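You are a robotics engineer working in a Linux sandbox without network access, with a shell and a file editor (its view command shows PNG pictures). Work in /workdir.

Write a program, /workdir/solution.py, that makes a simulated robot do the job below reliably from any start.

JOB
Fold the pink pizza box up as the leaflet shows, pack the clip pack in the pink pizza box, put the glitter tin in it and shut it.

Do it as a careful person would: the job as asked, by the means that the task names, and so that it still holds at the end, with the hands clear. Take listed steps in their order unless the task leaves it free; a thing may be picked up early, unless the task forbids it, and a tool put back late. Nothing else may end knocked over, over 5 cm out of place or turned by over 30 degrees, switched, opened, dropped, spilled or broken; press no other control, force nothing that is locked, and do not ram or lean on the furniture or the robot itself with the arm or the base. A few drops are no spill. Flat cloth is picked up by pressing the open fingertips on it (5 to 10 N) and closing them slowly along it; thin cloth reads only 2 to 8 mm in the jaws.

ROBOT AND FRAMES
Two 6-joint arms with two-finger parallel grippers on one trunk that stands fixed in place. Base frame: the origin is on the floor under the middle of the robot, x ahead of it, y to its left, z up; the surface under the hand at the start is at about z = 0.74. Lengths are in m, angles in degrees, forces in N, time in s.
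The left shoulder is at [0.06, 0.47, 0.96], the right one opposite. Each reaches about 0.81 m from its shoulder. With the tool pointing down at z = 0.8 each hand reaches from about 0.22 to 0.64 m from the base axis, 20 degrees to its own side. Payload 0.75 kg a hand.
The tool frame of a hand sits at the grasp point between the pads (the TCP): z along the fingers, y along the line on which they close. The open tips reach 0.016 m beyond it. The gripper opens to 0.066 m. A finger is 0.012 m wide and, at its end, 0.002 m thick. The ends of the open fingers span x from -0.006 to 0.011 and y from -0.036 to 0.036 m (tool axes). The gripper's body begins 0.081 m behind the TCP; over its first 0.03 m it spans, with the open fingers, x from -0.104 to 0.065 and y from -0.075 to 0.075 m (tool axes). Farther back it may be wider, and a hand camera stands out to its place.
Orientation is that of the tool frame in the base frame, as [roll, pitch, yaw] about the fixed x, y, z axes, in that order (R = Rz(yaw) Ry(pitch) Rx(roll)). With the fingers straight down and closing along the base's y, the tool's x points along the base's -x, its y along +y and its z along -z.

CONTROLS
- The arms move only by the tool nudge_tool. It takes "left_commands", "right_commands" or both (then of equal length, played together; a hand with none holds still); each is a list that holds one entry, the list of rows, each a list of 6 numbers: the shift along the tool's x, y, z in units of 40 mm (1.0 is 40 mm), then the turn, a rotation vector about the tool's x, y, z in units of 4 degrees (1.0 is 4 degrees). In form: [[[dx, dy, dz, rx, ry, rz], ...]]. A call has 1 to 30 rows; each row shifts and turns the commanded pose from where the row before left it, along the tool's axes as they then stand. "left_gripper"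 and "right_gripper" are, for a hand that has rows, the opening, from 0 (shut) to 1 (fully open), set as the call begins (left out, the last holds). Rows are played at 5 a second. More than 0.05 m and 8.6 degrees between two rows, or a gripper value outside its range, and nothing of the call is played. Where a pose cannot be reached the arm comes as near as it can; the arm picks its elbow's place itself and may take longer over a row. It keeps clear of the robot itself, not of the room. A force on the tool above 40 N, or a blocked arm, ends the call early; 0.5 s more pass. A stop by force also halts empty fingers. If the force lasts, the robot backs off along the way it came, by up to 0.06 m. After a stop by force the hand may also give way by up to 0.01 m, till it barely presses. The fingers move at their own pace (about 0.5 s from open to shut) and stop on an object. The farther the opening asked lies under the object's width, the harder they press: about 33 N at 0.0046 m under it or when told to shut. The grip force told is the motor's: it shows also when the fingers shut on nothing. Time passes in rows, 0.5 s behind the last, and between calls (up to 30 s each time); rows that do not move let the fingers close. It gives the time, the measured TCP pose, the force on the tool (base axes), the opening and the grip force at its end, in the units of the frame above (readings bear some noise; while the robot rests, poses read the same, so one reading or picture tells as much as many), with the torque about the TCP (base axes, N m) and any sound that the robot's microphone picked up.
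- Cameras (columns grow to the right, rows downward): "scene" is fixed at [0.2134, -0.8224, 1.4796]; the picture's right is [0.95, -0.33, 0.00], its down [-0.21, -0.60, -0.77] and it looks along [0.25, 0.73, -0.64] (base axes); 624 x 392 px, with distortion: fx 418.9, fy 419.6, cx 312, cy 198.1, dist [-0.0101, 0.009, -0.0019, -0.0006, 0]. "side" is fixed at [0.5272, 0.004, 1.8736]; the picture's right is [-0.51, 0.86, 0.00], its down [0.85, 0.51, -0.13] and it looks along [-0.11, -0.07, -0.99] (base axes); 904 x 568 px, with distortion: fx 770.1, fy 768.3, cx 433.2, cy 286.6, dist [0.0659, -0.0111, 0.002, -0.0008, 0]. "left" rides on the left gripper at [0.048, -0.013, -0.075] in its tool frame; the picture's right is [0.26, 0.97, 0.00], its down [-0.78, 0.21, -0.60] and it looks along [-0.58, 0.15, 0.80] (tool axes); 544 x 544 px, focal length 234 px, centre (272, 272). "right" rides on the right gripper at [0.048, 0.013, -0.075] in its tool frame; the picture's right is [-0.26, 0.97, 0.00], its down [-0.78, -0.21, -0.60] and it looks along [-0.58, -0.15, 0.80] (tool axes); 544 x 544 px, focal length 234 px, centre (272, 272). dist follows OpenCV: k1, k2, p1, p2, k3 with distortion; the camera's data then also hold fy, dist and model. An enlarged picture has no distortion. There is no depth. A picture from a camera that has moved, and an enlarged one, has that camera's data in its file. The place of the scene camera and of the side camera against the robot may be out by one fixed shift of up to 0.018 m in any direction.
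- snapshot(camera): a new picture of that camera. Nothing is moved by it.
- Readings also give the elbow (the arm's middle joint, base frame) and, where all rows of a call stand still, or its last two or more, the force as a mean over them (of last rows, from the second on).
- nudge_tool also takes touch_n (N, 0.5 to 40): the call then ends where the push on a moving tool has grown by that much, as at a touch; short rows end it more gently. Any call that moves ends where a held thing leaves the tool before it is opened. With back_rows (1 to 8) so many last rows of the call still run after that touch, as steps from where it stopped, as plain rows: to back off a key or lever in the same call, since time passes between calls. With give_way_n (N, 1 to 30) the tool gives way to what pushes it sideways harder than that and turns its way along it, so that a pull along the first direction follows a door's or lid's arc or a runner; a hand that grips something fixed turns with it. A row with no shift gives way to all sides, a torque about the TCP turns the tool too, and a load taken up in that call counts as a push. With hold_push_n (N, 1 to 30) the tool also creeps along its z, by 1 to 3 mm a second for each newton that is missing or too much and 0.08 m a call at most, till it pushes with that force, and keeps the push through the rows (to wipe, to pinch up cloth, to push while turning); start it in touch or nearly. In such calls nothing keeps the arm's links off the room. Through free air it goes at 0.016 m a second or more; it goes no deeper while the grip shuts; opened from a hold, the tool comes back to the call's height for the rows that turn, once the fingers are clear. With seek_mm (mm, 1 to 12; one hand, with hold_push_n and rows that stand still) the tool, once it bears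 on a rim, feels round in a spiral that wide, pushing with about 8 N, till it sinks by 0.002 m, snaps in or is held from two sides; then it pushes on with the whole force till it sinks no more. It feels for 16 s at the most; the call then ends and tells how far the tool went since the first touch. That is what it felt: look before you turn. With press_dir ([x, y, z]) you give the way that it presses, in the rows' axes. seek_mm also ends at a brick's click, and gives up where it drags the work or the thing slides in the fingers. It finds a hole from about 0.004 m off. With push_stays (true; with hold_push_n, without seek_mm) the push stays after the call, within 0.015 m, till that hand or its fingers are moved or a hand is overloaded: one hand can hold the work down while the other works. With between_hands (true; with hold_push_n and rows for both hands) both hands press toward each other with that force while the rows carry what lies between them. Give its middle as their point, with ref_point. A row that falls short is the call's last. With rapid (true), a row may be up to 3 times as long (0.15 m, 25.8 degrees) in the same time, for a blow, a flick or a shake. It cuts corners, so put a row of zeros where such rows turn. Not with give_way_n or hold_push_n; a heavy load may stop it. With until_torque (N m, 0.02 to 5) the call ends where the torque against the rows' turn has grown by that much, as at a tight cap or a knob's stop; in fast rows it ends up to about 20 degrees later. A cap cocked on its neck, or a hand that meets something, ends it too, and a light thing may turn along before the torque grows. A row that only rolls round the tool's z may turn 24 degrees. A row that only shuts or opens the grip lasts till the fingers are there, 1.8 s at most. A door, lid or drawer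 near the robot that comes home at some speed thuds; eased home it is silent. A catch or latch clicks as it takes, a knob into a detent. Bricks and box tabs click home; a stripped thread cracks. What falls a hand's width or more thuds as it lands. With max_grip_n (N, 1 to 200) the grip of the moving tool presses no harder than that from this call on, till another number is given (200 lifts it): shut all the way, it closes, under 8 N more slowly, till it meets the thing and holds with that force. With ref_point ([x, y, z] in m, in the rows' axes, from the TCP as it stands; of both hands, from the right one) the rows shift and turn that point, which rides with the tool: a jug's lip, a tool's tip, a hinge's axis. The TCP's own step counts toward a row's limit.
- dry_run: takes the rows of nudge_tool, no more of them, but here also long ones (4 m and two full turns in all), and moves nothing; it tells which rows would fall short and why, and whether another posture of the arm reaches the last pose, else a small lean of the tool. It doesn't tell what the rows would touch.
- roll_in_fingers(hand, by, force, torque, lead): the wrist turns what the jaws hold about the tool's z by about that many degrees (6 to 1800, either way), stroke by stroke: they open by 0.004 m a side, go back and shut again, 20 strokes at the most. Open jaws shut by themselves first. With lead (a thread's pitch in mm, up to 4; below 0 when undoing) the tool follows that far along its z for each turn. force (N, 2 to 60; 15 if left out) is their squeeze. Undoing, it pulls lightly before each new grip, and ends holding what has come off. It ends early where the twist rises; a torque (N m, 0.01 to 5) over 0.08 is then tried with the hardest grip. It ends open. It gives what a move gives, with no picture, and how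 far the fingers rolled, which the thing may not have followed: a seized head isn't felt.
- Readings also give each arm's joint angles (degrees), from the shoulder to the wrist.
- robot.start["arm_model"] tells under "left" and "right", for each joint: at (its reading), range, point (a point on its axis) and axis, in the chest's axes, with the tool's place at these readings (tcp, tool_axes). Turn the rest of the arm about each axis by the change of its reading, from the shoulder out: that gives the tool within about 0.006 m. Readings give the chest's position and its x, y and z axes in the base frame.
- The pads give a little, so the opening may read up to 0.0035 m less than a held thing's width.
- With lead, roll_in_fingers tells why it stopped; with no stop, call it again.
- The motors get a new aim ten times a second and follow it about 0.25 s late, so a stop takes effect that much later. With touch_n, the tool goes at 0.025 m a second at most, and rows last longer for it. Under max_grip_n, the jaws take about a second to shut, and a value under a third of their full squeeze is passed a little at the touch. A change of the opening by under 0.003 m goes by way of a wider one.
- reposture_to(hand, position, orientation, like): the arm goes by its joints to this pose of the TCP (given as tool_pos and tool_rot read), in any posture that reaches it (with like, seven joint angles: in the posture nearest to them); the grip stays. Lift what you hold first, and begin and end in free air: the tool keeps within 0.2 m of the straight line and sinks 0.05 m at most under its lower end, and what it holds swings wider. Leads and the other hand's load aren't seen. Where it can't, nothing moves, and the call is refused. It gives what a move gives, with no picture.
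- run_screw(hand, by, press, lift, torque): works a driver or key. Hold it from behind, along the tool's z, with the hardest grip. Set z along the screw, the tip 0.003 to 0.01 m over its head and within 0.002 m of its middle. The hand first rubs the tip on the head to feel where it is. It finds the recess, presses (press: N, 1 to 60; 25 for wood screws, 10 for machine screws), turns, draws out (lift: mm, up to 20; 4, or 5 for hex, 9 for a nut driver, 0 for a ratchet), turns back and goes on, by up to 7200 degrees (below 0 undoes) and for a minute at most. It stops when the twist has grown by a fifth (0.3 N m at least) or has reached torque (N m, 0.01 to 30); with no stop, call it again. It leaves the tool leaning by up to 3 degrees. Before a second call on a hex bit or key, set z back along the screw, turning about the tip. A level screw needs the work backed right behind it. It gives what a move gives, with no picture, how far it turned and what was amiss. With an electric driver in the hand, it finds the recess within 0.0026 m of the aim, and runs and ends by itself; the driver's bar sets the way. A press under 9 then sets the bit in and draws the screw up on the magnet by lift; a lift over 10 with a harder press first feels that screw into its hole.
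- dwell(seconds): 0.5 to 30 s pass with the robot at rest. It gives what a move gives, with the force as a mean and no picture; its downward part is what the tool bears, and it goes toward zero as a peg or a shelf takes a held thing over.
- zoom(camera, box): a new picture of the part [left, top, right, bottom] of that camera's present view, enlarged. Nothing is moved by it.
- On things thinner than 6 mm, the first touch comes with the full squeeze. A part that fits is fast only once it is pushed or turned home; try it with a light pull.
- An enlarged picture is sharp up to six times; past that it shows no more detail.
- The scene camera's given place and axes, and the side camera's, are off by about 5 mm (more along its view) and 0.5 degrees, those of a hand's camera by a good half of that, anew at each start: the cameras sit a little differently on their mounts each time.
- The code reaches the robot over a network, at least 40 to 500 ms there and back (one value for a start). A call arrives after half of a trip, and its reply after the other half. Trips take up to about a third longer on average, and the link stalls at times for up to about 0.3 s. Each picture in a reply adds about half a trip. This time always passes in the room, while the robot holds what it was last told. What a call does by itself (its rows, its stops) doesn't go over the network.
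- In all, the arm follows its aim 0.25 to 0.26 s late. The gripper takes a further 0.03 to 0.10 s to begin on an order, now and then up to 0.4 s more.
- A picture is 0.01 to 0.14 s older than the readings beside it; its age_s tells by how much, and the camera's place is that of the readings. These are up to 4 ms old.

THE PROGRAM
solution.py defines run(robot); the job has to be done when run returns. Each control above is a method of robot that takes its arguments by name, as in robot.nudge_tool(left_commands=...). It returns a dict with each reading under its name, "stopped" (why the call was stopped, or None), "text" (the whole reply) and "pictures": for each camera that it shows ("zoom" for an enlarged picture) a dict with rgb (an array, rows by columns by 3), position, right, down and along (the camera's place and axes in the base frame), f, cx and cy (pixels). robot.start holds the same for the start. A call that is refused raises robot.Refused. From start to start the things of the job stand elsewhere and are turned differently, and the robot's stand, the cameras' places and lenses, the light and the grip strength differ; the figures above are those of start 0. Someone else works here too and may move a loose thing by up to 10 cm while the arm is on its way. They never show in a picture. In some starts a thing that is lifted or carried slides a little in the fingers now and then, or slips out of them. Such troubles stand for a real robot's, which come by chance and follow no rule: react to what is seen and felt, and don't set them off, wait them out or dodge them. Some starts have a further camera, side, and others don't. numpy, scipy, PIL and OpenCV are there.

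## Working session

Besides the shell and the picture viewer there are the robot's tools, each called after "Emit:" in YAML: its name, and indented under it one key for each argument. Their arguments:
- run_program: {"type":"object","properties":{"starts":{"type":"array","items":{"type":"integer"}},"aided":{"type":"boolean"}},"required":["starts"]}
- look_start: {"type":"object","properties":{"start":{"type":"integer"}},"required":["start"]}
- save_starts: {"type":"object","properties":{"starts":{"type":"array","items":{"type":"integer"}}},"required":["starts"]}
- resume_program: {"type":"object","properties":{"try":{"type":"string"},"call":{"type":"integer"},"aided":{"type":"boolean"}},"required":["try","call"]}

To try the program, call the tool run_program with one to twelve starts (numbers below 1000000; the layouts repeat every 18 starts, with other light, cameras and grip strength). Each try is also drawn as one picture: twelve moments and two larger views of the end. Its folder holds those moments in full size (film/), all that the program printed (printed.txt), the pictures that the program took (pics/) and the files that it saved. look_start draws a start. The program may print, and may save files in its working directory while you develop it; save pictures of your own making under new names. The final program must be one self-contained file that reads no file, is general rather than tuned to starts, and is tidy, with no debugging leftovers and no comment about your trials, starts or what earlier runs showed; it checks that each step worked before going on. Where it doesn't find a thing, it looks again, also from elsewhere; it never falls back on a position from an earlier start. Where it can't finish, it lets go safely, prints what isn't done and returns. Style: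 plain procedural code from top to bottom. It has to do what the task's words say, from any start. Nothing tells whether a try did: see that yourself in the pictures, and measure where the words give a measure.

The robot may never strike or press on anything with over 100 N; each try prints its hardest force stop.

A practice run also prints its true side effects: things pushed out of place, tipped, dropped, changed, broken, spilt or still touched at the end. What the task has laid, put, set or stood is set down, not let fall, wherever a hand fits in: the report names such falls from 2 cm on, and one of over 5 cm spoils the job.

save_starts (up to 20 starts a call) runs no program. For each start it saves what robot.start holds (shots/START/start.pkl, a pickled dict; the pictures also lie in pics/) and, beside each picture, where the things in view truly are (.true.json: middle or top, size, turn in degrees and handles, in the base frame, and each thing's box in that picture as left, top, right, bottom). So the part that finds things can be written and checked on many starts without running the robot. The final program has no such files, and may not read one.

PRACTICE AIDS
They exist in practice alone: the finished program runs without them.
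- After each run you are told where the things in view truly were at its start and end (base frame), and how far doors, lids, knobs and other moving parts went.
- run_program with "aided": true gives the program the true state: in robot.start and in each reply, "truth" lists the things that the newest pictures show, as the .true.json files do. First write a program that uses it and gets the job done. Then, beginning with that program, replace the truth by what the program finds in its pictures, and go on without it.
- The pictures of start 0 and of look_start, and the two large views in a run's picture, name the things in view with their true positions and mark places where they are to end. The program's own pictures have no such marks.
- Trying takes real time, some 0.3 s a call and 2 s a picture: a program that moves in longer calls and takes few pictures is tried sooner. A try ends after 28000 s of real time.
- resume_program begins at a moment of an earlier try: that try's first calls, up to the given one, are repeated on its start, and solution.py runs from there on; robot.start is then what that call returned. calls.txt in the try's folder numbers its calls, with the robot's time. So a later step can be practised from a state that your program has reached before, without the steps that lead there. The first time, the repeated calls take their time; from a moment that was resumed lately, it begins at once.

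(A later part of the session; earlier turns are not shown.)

```bash
cd /workdir; cat dev/moves.py
```

```text
TOP_ROLL = 40.0
# Distance from the lid's hinge, angle of the back wall and of the lid, tilt of the tool, forward and downward force.
LID_STATES = [(120, 60, 28, 50, 1, 0), (60, 64, 24, 50, 2, 0), (24, 68, 20, 50, 2, 0), (24, 80, 22, 50, 2, 0),
              (24, 91, 27, 48, 3, 1), (25, 92, 42, 44, 3, 4), (30, 91, 54, 40, 3, 4), (50, 90, 62, 36, 3, 3),
              (80, 90, 67, 32, 2, 2), (115, 90, 71, 30, 1, 1.5), (150, 90, 74, 30, 1, 1), (150, 90, 84, 30, 0, 2),
              (160, 90, 90, 30, 0, 10)]


def lifted(pose, height):
    return np.array([pose[0][0], pose[0][1], max(pose[0][2], TABLE + height)]), pose[1]


def rise(hand, height):
    """Take the load off the tips and lift them to this height over the table."""
    p, R = lifted(aimed(hand), height)
    if aimed(hand)[0][2] < TABLE + height - 0.005:
        back = next((d for d in (0, 0.01, 0.02) if joints_for(hand, (p - radial(hand, p) * d, R), ARM[hand]['aim'])[1] < 0.0005), 0.03)
        move(hand, [(p - radial(hand, p) * back, R)], step=0.025, push=np.zeros((1, 3)))


def fly(hand, pose, height=0.11):
    """Bring the hand through free air to this height over a pose."""
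    rise(hand, height)
    q = posture(hand, lifted(pose, height))
    if q is None:
        raise GiveUp('the %s hand cannot reach %s' % (hand, np.round(pose[0], 3)))
    jump(hand, q)


def overview(hand, u, v, **known):
    """Look at the box from above this point of it, with the jaws out of the way."""
    R = leaning(hand, at(u, v, 0), 27)
    fly(hand, (at(u, v, 0) - R[:, 2] * 0.2, R), 0.11)
    if ARM[hand]['grip'] < 0.06:
        move(hand, [aimed(hand)], grip=0.066, max_grip_n=200)
    look(hand, **known)


def park(hand):
    point = np.array([0.33, SIDE[hand] * 0.3 - 0.1, TABLE + 0.18])
    fly(hand, (point, leaning(hand, point, 15)))


def tip_down(R):
    """How far the lowest corner of the fingertips lies under their middle."""
    return 0.001 * abs(R[2, 2]) + 0.005 * abs(R[2, 0]) + 0.002 * abs(R[2, 1])


def hold(hand, point, R, force=18, width=0.05):
    """Press the fingertips on flat card."""
    pose = (point + EZ * tip_down(R), R)
    fly(hand, pose)
    move(hand, [(pose[0] + EZ * 0.015, R), (pose[0] + EZ * 0.005, R), pose], step=0.03, grip=width)
    move(hand, [pose], push=[0, 0, -force])


def jaws(inner, out, R, roll, width):
    """Pose with the inner fingertip at a point and the tool rolled about it, so that the outer fingertip lifts."""
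    spin = about(cross(out, EZ), roll)
    return inner + spin @ out * width / 2, spin @ R


def set_after(angle):
    """The angle at which a crease stays after it was bent this far."""
    return max(0.0, 0.58 * (angle - 14))


def stroke_plan(length, rest, inset, goal):
    """Flap angle, roll and opening, degree by degree, while the outer finger carries a flap's edge round its hinge."""
    steps, depth = [], length * np.sin(np.radians(rest))
    for angle in np.arange(rest, goal + 1):
        x, z = inset + length * np.cos(np.radians(angle)), length * np.sin(np.radians(angle))
        roll = np.degrees(np.arctan2(z, x) - np.arcsin(min(1, depth / np.hypot(x, z))))
        roll = min(TOP_ROLL, max(roll, TOP_ROLL * (angle - rest) / max(100 - rest, 35), steps[-1][1] if steps else 0))
        width = x * np.cos(np.radians(roll)) + z * np.sin(np.radians(roll))
        if width < 0.002:
            break
        if angle - roll > 90:
            width = inset * np.sin(np.radians(angle)) / np.sin(np.radians(angle - roll))
        steps.append((angle, roll, width))
        if roll == TOP_ROLL and angle < 84:
            break
    return np.array(steps)


def stroke(hand, hinge, out, R, length, rest, goal, press, deeper):
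    """One stroke, with the inner fingertip standing on the card while the outer one carries the flap's edge."""
    inset = 0.007 if rest < 5 else min(0.058 - length * np.cos(np.radians(rest)), length + 0.002)
    inner = hinge - out * inset + EZ * (0.003 + tip_down(R))
    steps = stroke_plan(length, rest, inset, min(goal, 38) if rest < 2 else goal)
    wide = min(0.066, steps[0, 2] + 0.009)
    level, dip = -np.degrees((np.array([0.0019, 0.0043]) + deeper) / steps[0, 2])
    move(hand, [jaws(inner + EZ * 0.012, out, R, level, wide)], step=0.02, twist=7.5, grip=wide, max_grip_n=200)
    poses = [jaws(inner + EZ * height, out, R, level, wide) for height in (0.005, 0.001, 0, 0)]
    if not (move(hand, poses, push=np.outer([0, 0, -10, -press], EZ))
            and move(hand, [jaws(inner, out, R, level, steps[0, 2])], grip=steps[0, 2] - (0.016 if rest < 12 else 0.008), max_grip_n=12, rest=1 + (rest < 5))):
        return rest
    say('grip%.0f' % (steps[0, 2] * 1000), hand)
    shift, done = ARM[hand]['width'] - steps[0, 2] - 0.002, 0
    if rest > 12:
        shift = max(shift, -0.005)
    upright = int(np.argmax(steps[:, 1] > steps[-1, 1] - 0.1))
    ends = [upright] + [int(k) for k in np.linspace(upright, len(steps) - 1, 1 + int(np.ceil((len(steps) - upright - 4) / 28)))[1:]]
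    for end in ends:
        if shift < -0.011:
            break
        rows = np.linspace(done, end, 3 if done else 7).astype(int)[1:]
        poses = [jaws(inner, out, R, steps[k, 1], steps[k, 2] + shift) for k in rows]
        if rest < 5:
            poses = [jaws(inner, out, R, roll, steps[0, 2] + shift) for roll in (dip, dip, dip + 3)] + poses
        if not move(hand, poses, twist=8.4, grip=min(ARM[hand]['grip'], steps[end, 2] + shift - 0.006), max_grip_n=12 if rest < 5 else 15):
            WORLD['cut'] = True
            break
        done = end
        say('a%.0f r%.0f w%.0f' % (*steps[end, :2], steps[end, 2] * 1000), hand)
        if ARM[hand]['width'] > steps[end, 2] + shift + 0.005:
            break
    roll = np.degrees(np.arcsin(-true_pose(hand)[1][:, 2] @ -out))
    move(hand, [jaws(inner, out, R, roll, ARM[hand]['width'])], push=[0, 0, -7], max_grip_n=6)
    move(hand, [jaws(inner, out, R, roll * part, 0.066) for part in (0.8, 0.6)], step=0.04, twist=8.4, grip=0.066)
    move(hand, [jaws(inner + EZ * 0.008, out, R, roll * 0.4, 0.066), jaws(inner + EZ * 0.05, out, R, 0, 0.066)],
         step=0.03, twist=8.4, push=np.zeros((1, 3)), max_grip_n=200)
    return steps[done, 0]


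def crease(hand, name, spot, goal):
    """Bend a flat-lying flap up, stroke by stroke, until it stays at the goal angle."""
    point, axis, outline = PANELS[name][1:]
    outward = np.array([-axis[1], axis[0]])
    length = max((np.array(outline) - point) @ outward) / 1000
    place = np.array(point) + spot * np.abs(axis)
    out, along = way(*outward, 0), way(*axis, 0)
    tools = [(tilt, side) for tilt in (0, 0.15, -0.15, 0.3, -0.3, 0.45, -0.45) for side in (1, -1)]
    choices = [([jaws(at(*place, 3) - out * 0.01, out, tool_axes(along * tilt - EZ, along * side), roll, 0.055)
                 for roll in range(-2, 44, 5)], abs(tilt)) for tilt, side in tools]
    best = easiest(hand, choices)
    tilt, side = tools[[poses is best for poses, _ in choices].index(True)]
    fly(hand, (at(*place, 0), tool_axes(along * tilt - EZ, along * side)), 0.06)
    expected = 0
    away = (at(*place, 0) - ARM[hand]['points'][1]) * [1, 1, 0]
    press = 25 - max(0, -out @ unit(away)) * 0.3 / (away @ away)*2
    depths = [0, 0.001, 0, 0.002, -0.0008, 0.001, 0.003, 0, 0, 0, 0]
    for _ in range(10):
        look(hand, expect={name: expected}); say('SEEN', hand)
        if BOX['angles'][name] > goal:
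            return
        out, along = way(*outward, 0), way(*axis, 0)
        R = tool_axes(along * tilt - EZ, along * side)
        rest = max(0, BOX['angles'][name])
        expected = max(expected, set_after(stroke(hand, at(*place, 0), out, R, length, rest, min(176, goal / 0.58 + 32), press - 4 * (rest > 12), depths.pop(0) * (rest < 5))))
        if WORLD.pop('cut', False): press -= 3
    raise GiveUp('the %s does not stay up' % name)


def follow(hand, poses, forces, **options):
    """One row for each pose, with the tips pushing as given."""
    return play({hand: line(hand, poses, step=1, twist=90)}, push={hand: np.array(forces)}, **options)


def spring_moment(angle):
    """Moment (N m) with which a long crease resists on its way to this angle."""
    return 0.22 * np.radians(min(angle, 8 + 0.42 * angle))


def against(point, normal, R, depth):
    """Pose at which the shut fingers touch a point from behind the normal, this far up from their tips."""
    n = R.T @ normal
    n[2] = 0
    n = unit(n)
    reach = abs(n[1]) * (0.002 + 0.41 * depth) + abs(n[0]) * (0.005 + (0.2 if n[0] > 0 else 0.38) * depth)
    return point + R @ (EZ * depth - n * reach), R


# Balls that cover the gripper's body, cameras and wrist: x, y, z from the fingertips and radius, in mm.
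BULK = np.array([[0, 60, -102, 27], [0, -60, -102, 27], [0, 0, -90, 38], [42, 0, -100, 28], [-65, 0, -132, 33],
                 [-103, 0, -132, 33], [-5, 0, -160, 48], [0, 0, -216, 48], [0, 0, -45, 36]]) / 1000


def balls(pose):
    return BULK[:, :3] @ pose[1].T + pose[0]


def room(hand, pose, alone=False):
    """The least gap between the hand's body and the other hand, the table or the robot's stand."""
    mine, radii = balls(pose), BULK[:, 3]
    other = balls(aimed(HANDS[hand == 'left']))
    between = np.linalg.norm(mine[:, None] - other, axis=2) - radii[:, None] - radii
    stand = np.maximum(mine[:, 0] - 0.168, mine[:, 2] - 0.9) - radii
    return min(between.min() - 0.015 + alone, stand.min(), (mine[:-1, 2] - radii[:-1]).min() - TABLE + 0.01)


def easiest(hand, choices, shared=None, alone=False):
    """Of several lists of poses, each with a cost, the one that suits the arm best."""
    best, chosen = -1.0, None
    for poses, cost in sorted(choices, key=lambda choice: choice[1]):
        some = poses[::max(1, len(poses) // 4)] + poses[-1:]
        score = min(1, min(room(hand, pose, alone) for pose in poses[:shared]) / 0.015) - cost
        if score > best:
            score = min(score, ease(hand, some) - cost)
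        if score > best:
            best, chosen = score, poses
    if chosen is None:
        for poses, cost in choices[:6]: print(np.array([room(hand, p) * 1000 for p in poses]), np.array([ease(hand, [p]) for p in poses]), [np.degrees(posture(hand, p)).round() for p in (poses[0], poses[-1]) if posture(hand, p) is not None])
        raise GiveUp('the %s hand cannot reach the box' % hand)
    best < 0.4 and print('easiest', hand, sys._getframe(1).f_code.co_name, [c[0] is chosen for c in choices].index(True), '%.2f room %.0f ease %.2f' % (best, 1000 * min(room(hand, p, alone) for p in chosen[:shared]), ease(hand, chosen)))
    return chosen


def pin(hand, v, lean=35, force=20):
    """Hold the blank still with the open fingertips, the hand leaning out of the other one's way."""
    choices = []
    for u in (0, 25, 50):
        for tilt in (25, 35, 45):
            for skew in (0, 25, -25):
                R = leaning(hand, at(u, v, 3), tilt, 0, skew)
                choices.append(([(at(u, v, 3), R)], abs(skew - SIDE[hand] * -25) / 200 + abs(tilt - lean) / 100 + u / 200))
    hold(hand, *easiest(hand, choices)[0], force, 0.066)


def fold_ear(hand, side, end, goal):
    """Sweep an ear round its hinge with the shut fingertips."""
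    ear, s = side + (' front ear' if end > 0 else ' back ear'), SIGNS[side]
    angles = np.r_[BOX['angles'].get(ear, 0) - 22, np.linspace(BOX['angles'].get(ear, 0), goal, 11)]
    edge = [on(ear, (s * 149, end * 138, 0), {ear: angle}) for angle in angles]
    normals = [unit(on(ear, (s * 149, end * 138, 1), {ear: angle}) - point) for angle, point in zip(angles, edge)]
    choices = []
    for tilt in (0, 8, 16, 24, 32, 40):
        for skew in (0, 35, -35):
            for roll in (0, 60, -60, 120, -120):
                R = leaning(hand, edge[5], tilt, roll, skew)
                choices.append(([against(point, normal, R, 0.022) for point, normal in zip(edge, normals)], tilt / 60))
    poses = easiest(hand, choices)
    fly(hand, poses[0], 0.08)
    move(hand, poses[:1], step=0.025, grip=0)
    follow(hand, poses[1:], [normal * angle / 80 for angle, normal in zip(angles, normals)][1:], rest=1)
    say(ab(ear), hand)
    move(hand, [poses[-3], lifted(poses[-5], 0.09)], step=0.025, push=np.zeros((1, 3)))


def rolled(front, bend):
    """Hinge angles of the front wall, of which the narrow top takes the lesser share of the bend."""
    return {'front': front, 'top': bend * 0.23, 'inner': bend * 0.77}


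def wall_point(distance, front, bend):
    """Point on the outside of the inner wall, and its inward normal, with the front wall and the roll at these angles."""
    point = on('inner', (0, 162.4 + distance, 0), rolled(front, bend))
    return point, unit(on('inner', (0, 162.4 + distance, 1), rolled(front, bend)) - point)


def raise_front(hand, other):
    """While the other hand lifts the blank by its far wall, get under the front wall; then bend it up."""
    states = [(16, 6), (26, 11), (36, 18), (46, 26), (56, 34), (64, 42), (71, 50)]
    choices = []
    for skew in (0, 15, -15, 30):
        out = about(EZ, skew) @ way(0, -1, 0)
        R = tool_axes(out - EZ * 1.1, -out)
        poses = [(at(40, 228, 17), R), (at(40, 200, 15), R)]
        poses += [(wall_point(37, *state)[0] - wall_point(37, *state)[1] * 0.004 + way(0.04, 0, 0), R) for state in states]
        choices.append((poses, abs(skew) / 100))
    poses = easiest(hand, choices)
    forces = [wall_point(37, *state)[1] * spring_moment(state[0]) / 0.08 for state in states]
    fly(hand, poses[0], 0.06)
    held, spin = aimed(other), about(way(0, -1, 0), 10)
    raised = at(-101.5, 0, 0) + spin @ (held[0] - at(-101.5, 0, 0)) + EZ * 0.012, spin @ held[1]
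    move(other, [raised], step=0.012, twist=3, push=np.zeros((1, 3)))
    say('lifted', other)
    move(hand, poses[:2], step=0.015, grip=0, rest=1)
    say('under', hand)
    move(other, [held], step=0.012, twist=3, push=[0, 0, 0])
    move(other, [held], push=[0, 0, -12])
    say('set', other)
    follow(hand, poses[2:], forces, rest=1)
    say('raised', hand)
    back = poses[-4][0] + way(0, 0.03, 0.03), poses[0][1]
    move(hand, [poses[-3], poses[-4], back], step=0.025, push=np.zeros((1, 3)))


def roll_front(hand, u):
    """One fingertip brings the inner wall over the ears and down while the other one holds the front wall up."""
    start = BOX['angles']['front'], BOX['angles']['top'] + BOX['angles']['inner']
    states = [(*state, None) for state in np.linspace(start, (66, max(36, start[1])), 3)] + [(73, 50, None), (76, 64, None)]
    states += [(76, 78, 44), (75, 92, 41), (76, 108, 37), (80, 126, 32), (85, 145, 27)]
    stages = []
    for front, bend, height in states:
        lead = wall_point(42, front, max(bend, start[1]))[0] + way(u / 1000, 0, 0)
        span = way(0, 0.039, -0.031) if height is None else on('front', (u, 106.5 + height, 0), rolled(front, bend)) - lead
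        stages.append((lead, np.degrees(np.arcsin(unit(span)[2])), np.linalg.norm(span)))
    choices = []
    for side in (1, -1):
        for tilt in (0, 0.15, 0.3, 0.45):
            R = tool_axes(way(tilt, 0, -1), way(side, 0, 0))
            poses = [jaws(lead, way(0, 1, 0), R, roll, width) for lead, roll, width in stages]
            choices.append(([(poses[0][0] + way(0, 0.02, 0), poses[0][1])] + poses + [(at(u, 102, 25), R)], tilt))
    poses = easiest(hand, choices)
    fly(hand, poses[0], 0.1)
    move(hand, poses[:1], step=0.02, grip=0.05, max_grip_n=200)
    follow(hand, poses[1:6], [way(0, -0.4 * k, -0.15 * k * k) for k in range(5)], rest=1)
    say('r5', hand)
    for pose, stage in zip(poses[6:-1], stages[5:]):
        move(hand, [pose], step=0.008, twist=5, grip=stage[2], push=way(0, -1.2, -3.4))
        say('r', hand)
    move(hand, poses[-1:], grip=0.002, max_grip_n=25, push=way(0, -3, -2), rest=4)
    say('shut', hand)


def grasp_wall(hand, choices, press, goals):
    """Take an upright wall between the fingers from above, and slide the box to a pose by it."""
    pose = easiest(hand, [([pose] + [carried(pose, goal) for goal in goals], cost) for pose, cost in choices])[0]
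    fly(hand, pose, 0.09)
    move(hand, [(pose[0] - pose[1][:, 2] * 0.035, pose[1]), pose], step=0.02, grip=0.05, max_grip_n=200)
    move(hand, [pose], grip=0, max_grip_n=30, rest=2)
    say('grasp', hand)
    slide(hand, goals[0], press)


def grasp_front(hand, *goals):
    grasp_wall(hand, [((at(u, 103.2, 30), tool_axes(way(tilt, 0, -1), way(side, 0, 0))), tilt + abs(u) / 200)
                      for u in (0, -30) for tilt in (0, 0.15, 0.3, 0.45) for side in (1, -1)], 8, goals)


def grasp_side(hand, side, goal, press):
    grasp_wall(hand, [((at(SIGNS[side] * 101.5, -35, 32), tool_axes(way(0, tilt, -1), way(0, -1, 0))), abs(tilt - 0.6))
                      for tilt in (0.7, 0.6, 0.45, 0.3)], press, [goal])


def let_go(hand, width, height):
    pose = aimed(hand)
    move(hand, [pose], grip=width, max_grip_n=200, push=np.zeros((1, 3)))
    move(hand, [(pose[0] - pose[1][:, 2] * 0.035, pose[1])])
    rise(hand, height)


def lid_point(distance, back, lid):
    angles = {'back': back, 'lid': lid}
    point = on('lid', (0, -155.8 - distance, 0), angles)
    return point, unit(on('lid', (0, -155.8 - distance, 1), angles) - point)


def backstop(hand):
    """Stand the open fingertips on the table before the front wall, so that the box cannot slide forward."""
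    point = at(0, 115, 0)
    choices = [([(point, tool_axes(way(0, -np.tan(np.radians(tilt)), -1) + way(lean, 0, 0), way(0, 1, 0)))], abs(tilt - 38) / 50 + abs(lean))
               for tilt in (30, 38, 46) for lean in (0, -0.1, 0.1)]
    hold(hand, point, easiest(hand, choices)[0][1], 10, 0.066)


def lid_path(hand, rest, count):
    """Poses and forces with which the shut fingertips push the lid over from behind."""
    states = [(185, back, lid, 50, 0, 0) for back, lid in np.linspace(rest, (55, 30), 5)] + LID_STATES[:count]
    choices = []
    for skew in (0, -20, -40):
        out = about(EZ, skew) @ way(0, 1, 0)
        poses = [(lid_point(*state[:3])[0] - lid_point(*state[:3])[1] * 0.004, tool_axes(out * np.tan(np.radians(state[3])) - EZ, out))
                 for state in states]
        under = lid_point(203, *rest)[0] + way(0, 0.012, -0.022)
        choices.append(([(under - way(0, 0.045, 0), poses[0][1]), (under, poses[0][1])] + poses[1:], -skew / 100))
    return easiest(hand, choices, 12), [np.zeros(3)] + [way(0, state[4], -state[5]) for state in states]


def raise_back(hand, other):
    """While the other hand tips the box by its front wall, get under the lid; then push the back wall upright."""
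    poses, forces = lid_path(hand, (13, 7), 5)
    fly(hand, (poses[0][0] - way(0, 0.03, 0), poses[0][1]), 0.12)
    held, edge, spin = aimed(other), at(0, 108, 0), about(way(-1, 0, 0), 27)
    move(other, [(edge + spin @ (held[0] - edge), spin @ held[1])], twist=3.5, push=np.zeros((1, 3)), rest=2)
    say('tipped', other)
    shot(hand, 'scene')
    move(hand, [(poses[0][0] - way(0, 0.03, 0), poses[0][1]), (poses[1][0] + way(0, 0.02, 0), poses[1][1])], step=0.02, grip=0, max_grip_n=200)
    say('under', hand)
    move(other, [held], twist=3.5)
    move(other, [held], push=[0, 0, -8])
    say('set', other)
    move(hand, poses[2:10], step=0.03)
    move(hand, poses[10:], step=0.008, push=forces[-1], rest=1)
    say('upright', hand)
    move(hand, poses[-2:4:-1] + [(poses[5][0] - way(0, 0.13, 0), poses[5][1])], step=0.025, push=np.zeros((1, 3)))
    rise(hand, 0.25)


def shut_lid(hand, other):
    """Push the lid over from behind, near its hinge so that the back wall comes upright first, and press it down."""
    poses, forces = lid_path(hand, (BOX['angles']['back'], BOX['angles']['lid']), None)
    fly(hand, poses[0], 0.25)
    move(hand, poses[:10], step=0.03, grip=0, max_grip_n=200)
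    say('lid', hand)
    for pose, force in zip(poses[10:-2], forces[10:]):
        move(hand, [pose], step=0.012, push=force)
        say('lid', hand)
    rise(other, 0.075)
    R = aimed(other)[1]
    move(other, [(at(0, 135, 72), R)], grip=0)
    move(other, [(at(0, 91, 72), R)], step=0.012)
    say('guide', other)
    move(hand, [poses[-2]], step=0.008, push=forces[-2], rest=1)
    say('in', hand)
    move(other, [(at(0, 140, 80), R)])
    move(hand, [poses[-1]], step=0.008, push=forces[-1], rest=2)
    say('press', hand)
    move(hand, [lifted(poses[-1], 0.075)], step=0.008, push=np.zeros(3))
    rise(hand, 0.12)
    say('free', hand)


def carried(pose, goal):
    """Where a pose comes to lie when it moves with the box to a new place."""
    spin = turn([0, 0, goal[2] - BOX['pose'][2]])
    return spin @ (pose[0] - at(0, 0, 0)) + [goal[0], goal[1], TABLE], spin @ pose[1]


def slide(hand, goal, press):
    """Slide the box to a pose with the hand that holds one of its walls, and press it on the table there."""
    pose = carried(aimed(hand), goal)
    move(hand, [pose], step=0.02, twist=4, push=np.zeros((1, 3)), rest=1)
    if press:
        move(hand, [pose], push=[0, 0, -press])
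    BOX['pose'] = np.array(goal, float)


def stow(hand, centre, yaw, width, spots):
    """Carry a flat thing from the tray into the box."""
    choices = []
    for tilt in (0, 0.15, 0.3, 0.45, 0.6):
        for turned in yaw:
            along = about(EZ, turned) @ EX
            for spot, heading in spots:
                for side in (1, -1):
                    ahead = about(EZ, heading) @ way(1, 0, 0)
                    take = (centre * [1, 1, 0] + EZ * (TABLE + 0.014), tool_axes(along * tilt - EZ, along * side))
                    put = (at(*spot, 7), tool_axes(ahead * tilt - EZ, ahead * side))
                    choices.append(([take, lifted(take, 0.09), lifted(put, 0.09), put], tilt))
    take, over, above, put = easiest(hand, choices)
    fly(hand, take, 0.08)
    move(hand, [take], step=0.015, grip=0.066, max_grip_n=200, rest=1)
    move(hand, [take], grip=0, max_grip_n=20, rest=3)
    say('take', hand)
    move(hand, [over, above], step=0.025, twist=8)
    move(hand, [put], step=0.015, rest=1)
    say('put', hand)
    move(hand, [put], grip=0.066, max_grip_n=200)
    rise(hand, 0.1)
```

```bash
cd /workdir; cat dev/job.py dev/box.py dev/dbg.py dev/cal0.py
```

```text
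import os
FAR_PLACE=[.345,-.19,0]; NEAR_PLACE=[.405,-.19,-.07]
def first_side():
    s=WORLD['first']='near' if BOX['pose'][0]>.42 else 'far'
    park('right'); pin('left',185); crease('right',s,-60,81); rise('left',.08)
def second_side():
    s=WORLD['first']; grasp_side('right',s,NEAR_PLACE if s=='far' else [.37,-.19,0],0); let_go('right',.066,.09); look('right'); say('towed')
    pin('left',185); crease('right','far' if s=='near' else 'near',-60,81)
def front_ears():
    for s in('near','far'):
        overview('left',0,110); grasp_side('right',s,NEAR_PLACE if s=='near' else [.335,-.2,0],12); look('left'); say('towed')
        fold_ear('left',s,1,162)
        if s=='near': let_go('right',.066,.09)
    overview('left',0,110,expect={'near front ear':84,'far front ear':84}); say('seen')
def front_up():
    raise_front('left','right'); park('left'); slide('right',[.335,-.105,0],12)
    if VAR%2: let_go('right',.066,.09); look('right'); pin('right',-45,45)
    overview('left',0,110,expect={'front':32,'top':1,'inner':14}); say('seen')
def front_roll():
    roll_front('left',0 if VAR%2 else 15)
    p=aimed('left')
    move('left',[p],grip=0,max_grip_n=200,push=[0,0,-12],rest=2); say('down','left'); shot('left','scene')
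    for z,f in((25,24),(14,10)):
        look('left')
        if BOX['angles']['top']<80:
            q=(p[0]+EZ*(z-25)/1000,p[1]); move('left',[q],grip=.016,push=np.zeros((1,3)),rest=1); say('loose','left')
            move('left',[q],grip=0,rest=2); say('again','left'); move('left',[(q[0]-EZ*.006,q[1])],push=[0,0,-f],rest=2); say('drag','left')
    if VAR%2: rise('right',.1)
    else: let_go('right',.066,.1)
    park('right')
    let_go('left',.03,.11)
    overview('left',0,60,expect={k:90 for k in('front','top','inner','far','near','far front ear','near front ear')}); say('seen')
    if BOX['angles']['front']<80: raise GiveUp('front')
def back_ears():
    grasp_front('left',[.365,-.1,0],[.405,-.1,-.07])
    for s in('far','near'):
        if s=='near': slide('left',[.405,-.1,-.07],8)
        overview('right',0,-150); fold_ear('right',s,-1,165); look('right',expect={s+' back ear':87}); say('seen')
def wings():
    g=[84,84,90][VAR%3]
    crease('right','near wing',-270,g); crease('right','flap',0,[72,90][VAR//2%2])
    slide('left',[.365,-.1,0],8); overview('right',0,-200); crease('right','far wing',-270,g); slide('left',[.39,-.1,0],8)
def back_up():
    overview('right',0,-200); raise_back('right','left'); look('right','left',expect={'back':43,'lid':9}); say('seen','right')
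def goods():
    slide('left',[.39,-.09,0],0); let_go('left',.03,.15); overview('left',0,60)
    T={t['name']:t for t in WORLD['things']}; c=T['clip pack']
    stow('left',np.array(c['centre']),[c['yaw']+90,c['yaw']-90],.05,[((42,15),-90),((-42,15),-90)])
    stow('left',np.array(T['glitter tin']['centre']),range(-135,90,45),.053,[((-42*np.sign(local(aimed('left')[0])[0]),35),-60)])
def shut():
    overview('left',0,30); look('right'); backstop('left'); shut_lid('right','left'); look('left','right'); say('seen'); WORLD['robot'].dwell(seconds=3); look('left','right'); say('end'); shot('scene')
VAR={'1':0,'2':1,'5':2,'6':3,'15':4,'17':5,'0':1,'7':0}.get(os.getcwd().split('start')[-1],int(os.environ.get('VAR',0)))
def run(robot):
    WORLD.setdefault('things',robot.start.get('truth'))
    stages(robot,[begin,first_side,second_side,front_ears,front_up,front_roll,back_ears,wings,back_up,goods,shut])


TABLE = 0.74
BOX = {'pose': np.zeros(3), 'angles': {}}


def mirrored(points, side):
    return [(side * u, v) for u, v in points]


def both_halves(points):
    return points + mirrored(points, -1)[::-1]


# The blank in mm: u runs away from the robot, v toward the front wall. Parent, hinge point, hinge axis, outline.
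PANELS = {
    'base': (None, None, None, both_halves([(101.5, -106.5), (101.5, 106.5)])),
    'front': ('base', (0, 106.5), (1, 0), both_halves([(101.5, 106.5), (103, 114), (103, 155.7)])),
    'top': ('front', (0, 155.7), (1, 0), both_halves([(99, 155.7), (99, 162.4)])),
    'inner': ('top', (0, 162.4), (1, 0),
              both_halves([(99, 162.4), (96, 209.5), (73, 209.5), (71, 212.5), (41, 212.5), (39, 209.5)])),
    'back': ('base', (0, -106.5), (-1, 0), both_halves([(102, -155.8), (102, -106.5)])),
    'lid': ('back', (0, -155.8), (-1, 0), both_halves([(98, -359), (98, -155.8)])),
    'flap': ('lid', (0, -359), (-1, 0), both_halves([(81, -400.5), (93, -359)]))}
for NAME, SIGN in (('far', 1), ('near', -1)):
    PANELS[NAME] = ('base', (SIGN * 101.5, 0), (0, -SIGN),
                    mirrored([(101.5, -103.2), (150.7, -103.2), (150.7, 103.2), (101.5, 103.2)], SIGN))
    PANELS[NAME + ' front ear'] = (NAME, (0, 103.2), (1, 0),
                                   mirrored([(104.5, 103.2), (149, 103.2), (149, 143.5), (139, 163), (104.5, 163)], SIGN))
    PANELS[NAME + ' back ear'] = (NAME, (0, -103.2), (-1, 0),
                                  mirrored([(104.5, -103.2), (104.5, -159.5), (139, -159.5), (149, -139), (149, -103.2)], SIGN))
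    PANELS[NAME + ' wing'] = ('lid', (SIGN * 97, 0), (0, -SIGN),
                              mirrored([(98, -162), (98, -352), (138.5, -337), (138.5, -207), (131, -191), (122, -178),
                                        (113, -168.5), (106, -163.5)], SIGN))
SIGNS = {'far': 1, 'near': -1}


def way(u, v, z):
    return turn([0, 0, BOX['pose'][2]]) @ np.array([u, v, z], float)


def at(u, v, z):
    return way(u, v, z) / 1000 + [BOX['pose'][0], BOX['pose'][1], TABLE]


def frames(pose, angles):
    """For each panel, the matrix and offset that take a point of the flat blank (mm) to the base frame."""
    found = {'base': (turn([0, 0, pose[2]]) / 1000, np.array([pose[0], pose[1], TABLE]))}
    for name, (parent, point, axis, _) in PANELS.items():
        if parent:
            (M, t), hinge, R = found[parent], np.r_[point, 1.5], about(np.r_[axis, 0], angles.get(name, 0))
            found[name] = (M @ R, t + M @ (hinge - R @ hinge))
    return found


def on(panel, point, changes=None):
    """Where a point of the flat blank is, with the hinges as last seen but for these changes."""
    M, t = frames(BOX['pose'], {**BOX['angles'], **(changes or {})})[panel]
    return M @ np.array(point, float) + t


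def project(picture, points):
    d = np.asarray(points) - np.array(picture['position'])
    z = np.maximum(d @ np.array(picture['along']), 1e-4)
    x, y = d @ np.array(picture['right']) / z, d @ np.array(picture['down']) / z
    if picture.get('dist') is not None:
        k1, k2, p1, p2, k3 = picture['dist']
        r = np.minimum(x * x + y * y, 2)
        g = 1 + k1 * r + k2 * r * r + k3 * r ** 3
        x, y = x * g + 2 * p1 * x * y + p2 * (r + 2 * x * x), y * g + p1 * (r + 2 * y * y) + 2 * p2 * x * y
    return np.stack([picture['f'] * x + picture['cx'], picture.get('fy', picture['f']) * y + picture['cy']], -1)
import pickle, time, base64, sys
np.set_printoptions(precision=1,suppress=True,linewidth=200)
TH=.003
SHORT={'right side':'near','left side':'far','right front ear':'near front ear','left front ear':'far front ear','right back ear':'near back ear','left back ear':'far back ear','front wall':'front','wall top':'top','inner wall':'inner','back wall':'back','lid':'lid','right lid wing':'near wing','left lid wing':'far wing','lid flap':'flap'}
CEN={'base':(0,0),'back':(0,-131.2),'front':(0,131.2),'top':(0,159),'inner':(0,186.4),'lid':(0,-257.4),'far':(126,0),'near':(-126,0),'flap':(0,-379.6),'far back ear':(126,-130.7),'near back ear':(-126,-130.7),'far front ear':(126,132.4),'near front ear':(-126,132.4)}
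def ab(k): return k if ' ' not in k else ''.join(w[0] for w in k.split())
def true_angles(truth=None):
    truth=truth or WORLD['reply'].get('truth',[])
    return {SHORT[t['name'][15:]]:t['now'] for t in truth if 'now' in t and t['name'][15:] in SHORT}
def true_box(truth=None):
    truth=truth or WORLD['reply'].get('truth',[])
    b=[t for t in truth if t['name']=='pink pizza box']
    return (b[0]['centre'],b[0]['yaw'],b[0]['tilt']) if b else None
def true_state(truth,known):
    a={**known,**true_angles(truth)}; b=true_box(truth); ta=true_angles(truth)
    if not b: return None,a
    F=frames([0,0,0],a); A=[(0,0)]; B=[b[0][:2]]
    for t in truth:
        k=SHORT.get(t['name'][15:]); ok=k in CEN; p=k
        while ok and p!='base': ok=p in ta; p=PANELS[p][0]
        if ok: A.append((F[k][0]@np.r_[CEN[k],1.5]+F[k][1])[:2]); B.append(t['centre'][:2])
    y0=np.radians(b[1]+360)%(2*np.pi)-np.pi
    if len(A)<4: return np.r_[b[0][:2],y0],a
    A=np.array(A);B=np.array(B); x=A-A.mean(0); bb=B-B.mean(0)
    y=np.arctan2((x[:,0]*bb[:,1]-x[:,1]*bb[:,0]).sum(),(x*bb).sum()); y=y0+np.clip((y-y0+np.pi)%(2*np.pi)-np.pi,-.01,.01)
    return np.r_[B.mean(0)-turn([0,0,y])[:2,:2]@A.mean(0),y],a
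def local(p):
    b=BOX['pose']; return turn([0,0,-b[2]])@(p-[b[0],b[1],TABLE])*1000
def say(tag,*hands):
    r=WORLD['reply']; s='%-7s t%.0f '%(tag,r['time']); I=lambda v:','.join('%.0f'%x for x in v)
    for h in hands: s+='%s %s e%s F%s w%.1f '%(h[0],I(local(true_pose(h)[0])),I(local(true_pose(h)[0])-local(aimed(h)[0])),I(turn([0,0,-BOX['pose'][2]])@ARM[h]['force']),1000*ARM[h]['width'])
    ta=true_angles(); old=WORLD.setdefault('said',{})
    s+=' '.join(('%s=%.1f' if v<10 else '%s=%.0f')%(ab(k),v) for k,v in sorted(ta.items()) if abs(v-old.get(k,0))>1)
    old.update({k:v for k,v in ta.items() if abs(v-old.get(k,0))>1})
    if true_box(): b=true_box(); s+=' B%d,%d,%.0f'%(*(np.array(b[0][:2])*1000),b[1]%360-180)+(' z%d tilt%d'%(b[0][2]*1000-741,b[2]) if b[2] or b[0][2]>.743 else '')
    s+=' '+' '.join(l for l in r['text'].split('\n') if not l.startswith(('left','right','time','chest','stop')))[:150]
    print(s)
_SERVO=open('servo.pkl','wb')
_LOGF=open('log.txt','w')
def print(*a,_p=print): _p(*a,file=_LOGF,flush=True)
class Counted:
    def __init__(s,r,n): s.r=r; s.n=n; s.start=r.start; s.Refused=r.Refused; s.is_fake=type(r).__name__=='R'
    def __getattr__(s,k):
        def f(**kw):
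            s.n+=1; r=getattr(s.r,k)(**kw)
            if k=='nudge_tool' and not s.is_fake:
                for h in HANDS:
                    if h+'_commands' in kw: pickle.dump(dict(h=h,n=s.n,sent=ARM[h]['sent'],aim=ARM[h]['aim'],lean=ARM[h]['lean'],push=ARM[h]['push'],bias=ARM[h]['bias'],q0=ARM[h]['q'],r={a[len(h)+1:]:b for a,b in r.items() if a.startswith(h)},cut=bool(r['stopped']) or 'out of reach' in r['text']),_SERVO); _SERVO.flush()
            if k=='snapshot' and not s.is_fake: pickle.dump((kw,r['pictures'],r.get('truth'),ARM,BOX),open('snap%03d.pkl'%s.n,'wb'))
            return r
        return f
def checkpoint(name):
    pickle.dump((name,WORLD['robot'].n,ARM,BOX,{k:v for k,v in WORLD.items() if k not in('robot','reply')}),open('cp_%s.pkl'%name,'wb')); print('CP',name,WORLD['robot'].n)
def stages(robot,fs):
    names=[f.__name__ for f in fs]
    if RESUME:
        name,n,a,b,w=pickle.loads(base64.b64decode(RESUME)); ARM.update({h:{'grip':a[h]['width'],**a[h]} for h in a}); BOX.update(b); WORLD.update(w); fs=fs[names.index(name)+1:]
        WORLD['robot']=Counted(robot,n); WORLD['reply']=robot.start
    else: WORLD['robot']=Counted(robot,0)
    for f in fs: f(); checkpoint(f.__name__)
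def shot(*cams):
    for c in cams: WORLD['robot'].snapshot(camera=c)
def look(*hands,expect=None,pose=None):
    R=WORLD['robot']
    if R.is_fake:
        if hasattr(R.r,'state'): BOX['pose'],BOX['angles']=R.r.state(); return
        BOX['angles'].update({k:min(92,BOX['angles'].get(k,0)+18) if len(expect)==1 and 0<v<80 else v for k,v in (expect or {}).items()})
        if pose is not None: BOX['pose']=np.array(pose,float)
        return
    for c in hands:
        t=R.snapshot(camera=c).get('truth',[]); p,a=true_state(t,BOX['angles']); BOX['angles']=a
        if p is not None: BOX['pose']=p
def outline():
    S=4; m=np.zeros((700*S,400*S),np.uint8); P=[];N=[]
    for k,v in PANELS.items(): cv2.fillPoly(m,[np.round((np.array(v[3])+[200,450])*S).astype(np.int32)],1)
    for k,v in PANELS.items():
        p=np.array(v[3],float); sg=np.sign(cv2.contourArea(p.astype(np.float32),True))
        for a,b in zip(p,np.roll(p,-1,0)):
            L=np.linalg.norm(b-a)
            if L<8: continue
            n=sg*np.array([b[1]-a[1],a[0]-b[0]])/L
            for t in np.linspace(3/L,1-3/L,int(L/5)+1):
                q=a+(b-a)*t; o=[((q+n*d+[200,450])*S).astype(int) for d in (1,4,8)]
                if not any(m[c[1],c[0]] for c in o): P.append(q);N.append(n)
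    return np.c_[np.array(P)/1000,np.full(len(P),TH)],np.c_[N,np.zeros(len(P))]
OP,ON=outline()
def moved(p,x):
    R=turn(x[3:]); q=dict(p); q['position']=np.array(p['position'])+x[:3]
    for k in ('right','down','along'): q[k]=R@np.array(p[k])
    return q
def fit_cam(p,box):
    Rb=turn([0,0,box[2]]); W=OP@Rb.T+[box[0],box[1],TABLE]; N=ON@Rb.T
    im=p['rgb'].astype(np.float32); pk=cv2.GaussianBlur(im[...,0]-im[...,1],(0,0),0.7); lum=im.max(2); x=np.zeros(6)
    for rng in (45,30,20,12,8,5,3,3):
        c=moved(p,x); a=project(c,W); t=project(c,W+np.cross(N,[0,0,1])*1e-3)-a; n=np.c_[t[:,1],-t[:,0]]; n/=np.linalg.norm(n,axis=1)[:,None]+1e-9
        n*=np.sign((n*(project(c,W+N*1e-3)-a)).sum(1))[:,None]
        s=np.arange(-rng-3,rng+3.1,.5); m=(a[:,None]+n[:,None]*s[None,:,None]-0.5).astype(np.float32)
        v=cv2.remap(pk,m[...,0],m[...,1],cv2.INTER_LINEAR,borderMode=cv2.BORDER_REPLICATE); l=cv2.remap(lum,m[...,0],m[...,1],cv2.INTER_LINEAR)
        g=(v[:,4:-8]-v[:,8:-4])*(l[:,12:]>55)*(v[:,:-12]>20)*(v[:,12:]<10); k=g.argmax(1).clip(1,g.shape[1]-2); I=np.arange(len(k))
        den=g[I,k-1]-2*g[I,k]+g[I,k+1]; d=s[6:-6][k]+.25*np.clip((g[I,k-1]-g[I,k+1])/np.minimum(den,-1e-3),-2,2)
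        ok=(g[I,k]>10)&(a>4).all(1)&(a<540).all(1)
        J=np.stack([((project(moved(p,x+e*1e-4),W)-a)*n).sum(1)/1e-4 for e in np.eye(6)],1)[ok]; d=d[ok]; dx=np.zeros(6)
        Pi=np.diag(1/np.array([.02]*3+[.1]*3)**2)*max(1,rng/2)**2
        for it in range(8):
            w=1/(1+((d-J@dx)/(rng/6))**2); H=(J.T*w)@J+Pi; dx=np.linalg.solve(H,(J.T*w)@d-Pi@x)
        x=x+dx
    return x,ok.sum(),np.median(np.abs(d-J@dx)),np.linalg.inv(H)*.3**2
def camera_of(hand,pic,q):
    p,R=chain(hand,q)[:2]; P,T=true_pose(hand,q); m=ARM[hand]['mount']; M=T@turn(m[3:])@R.T
    c=dict(pic); c['position']=P+T@(R.T@(np.array(pic['position'])-p)+m[:3])
    for k in ('right','down','along'): c[k]=M@np.array(pic[k])
    return c
def calibrate0():
    box=BOX['pose']; c=np.array([box[0],box[1],TABLE]); shots={h:[] for h in HANDS}
    for k,(dx,dy,z,tilt,roll) in enumerate([(0,.2,.2,0,0),(.05,.16,.17,15,70),(-.02,.22,.14,20,-60),(.06,.16,.2,-8,20),(0,.16,.12,25,140),(0.02,.2,.16,0,-130)]):
        g={}
        for h in HANDS:
            p=np.array([.36+dx,(SIDE[h]*dy-.04 if h=='right' else dy-.05),TABLE+z]); g[h]=(p,leaning(h,p,tilt,roll))
        for h in HANDS: jump(h,posture(h,g[h]))
        for h in HANDS:
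            pic=WORLD['robot'].snapshot(camera=h)['pictures'][h]; x,n,res,C=fit_cam(pic,box)
            0 and print(h,k,n,'%.2f'%res,np.degrees(ARM[h]['aim']-ARM[h]['q'])*10)
            if n>60 and res<.25: shots[h].append((pic,ARM[h]['q'].copy(),moved(pic,x),C+np.diag([.0004]*3+[.001]*3)**2))
    pr=np.r_[[.03]*6,[.003]*3,[.005]*3,[.002]*3,[.003]*3]
    for h in HANDS:
        def res(x):
            ARM[h].update(offset=x[:6],mount=x[6:12],foot=x[12:]); out=[x/pr]
            for pic,q,m,C in shots[h]:
                c=camera_of(h,pic,q); A=np.array([c[k] for k in('right','down','along')]); B=np.array([m[k] for k in('right','down','along')])
                out.append(np.linalg.solve(np.linalg.cholesky(C),np.r_[c['position']-m['position'],turn_of(A.T@B)]))
            return np.hstack(out)
        x=np.zeros(18)
        for it in range(4):
            r=res(x); J=np.stack([(res(x+e*1e-5)-r)/1e-5 for e in np.eye(18)],1); x=x-np.linalg.lstsq(J,r,rcond=None)[0]
        r=res(x); print(h,'off',np.degrees(x[:6]),'mount',x[6:9]*1000,np.degrees(x[9:12]),'foot',x[12:15]*1000,np.degrees(x[15:]),'chi %.2f'%r[18:].std())
def begin():
    robot=WORLD['robot']; set_up(robot); BOX['pose'],BOX['angles']=true_state(robot.start['truth'],{})
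    for h in HANDS:
        p=np.array([.33,SIDE[h]*.2,.98]); jump(h,posture(h,(p,leaning(h,p,0))))
    if not robot.is_fake: calibrate0()
```

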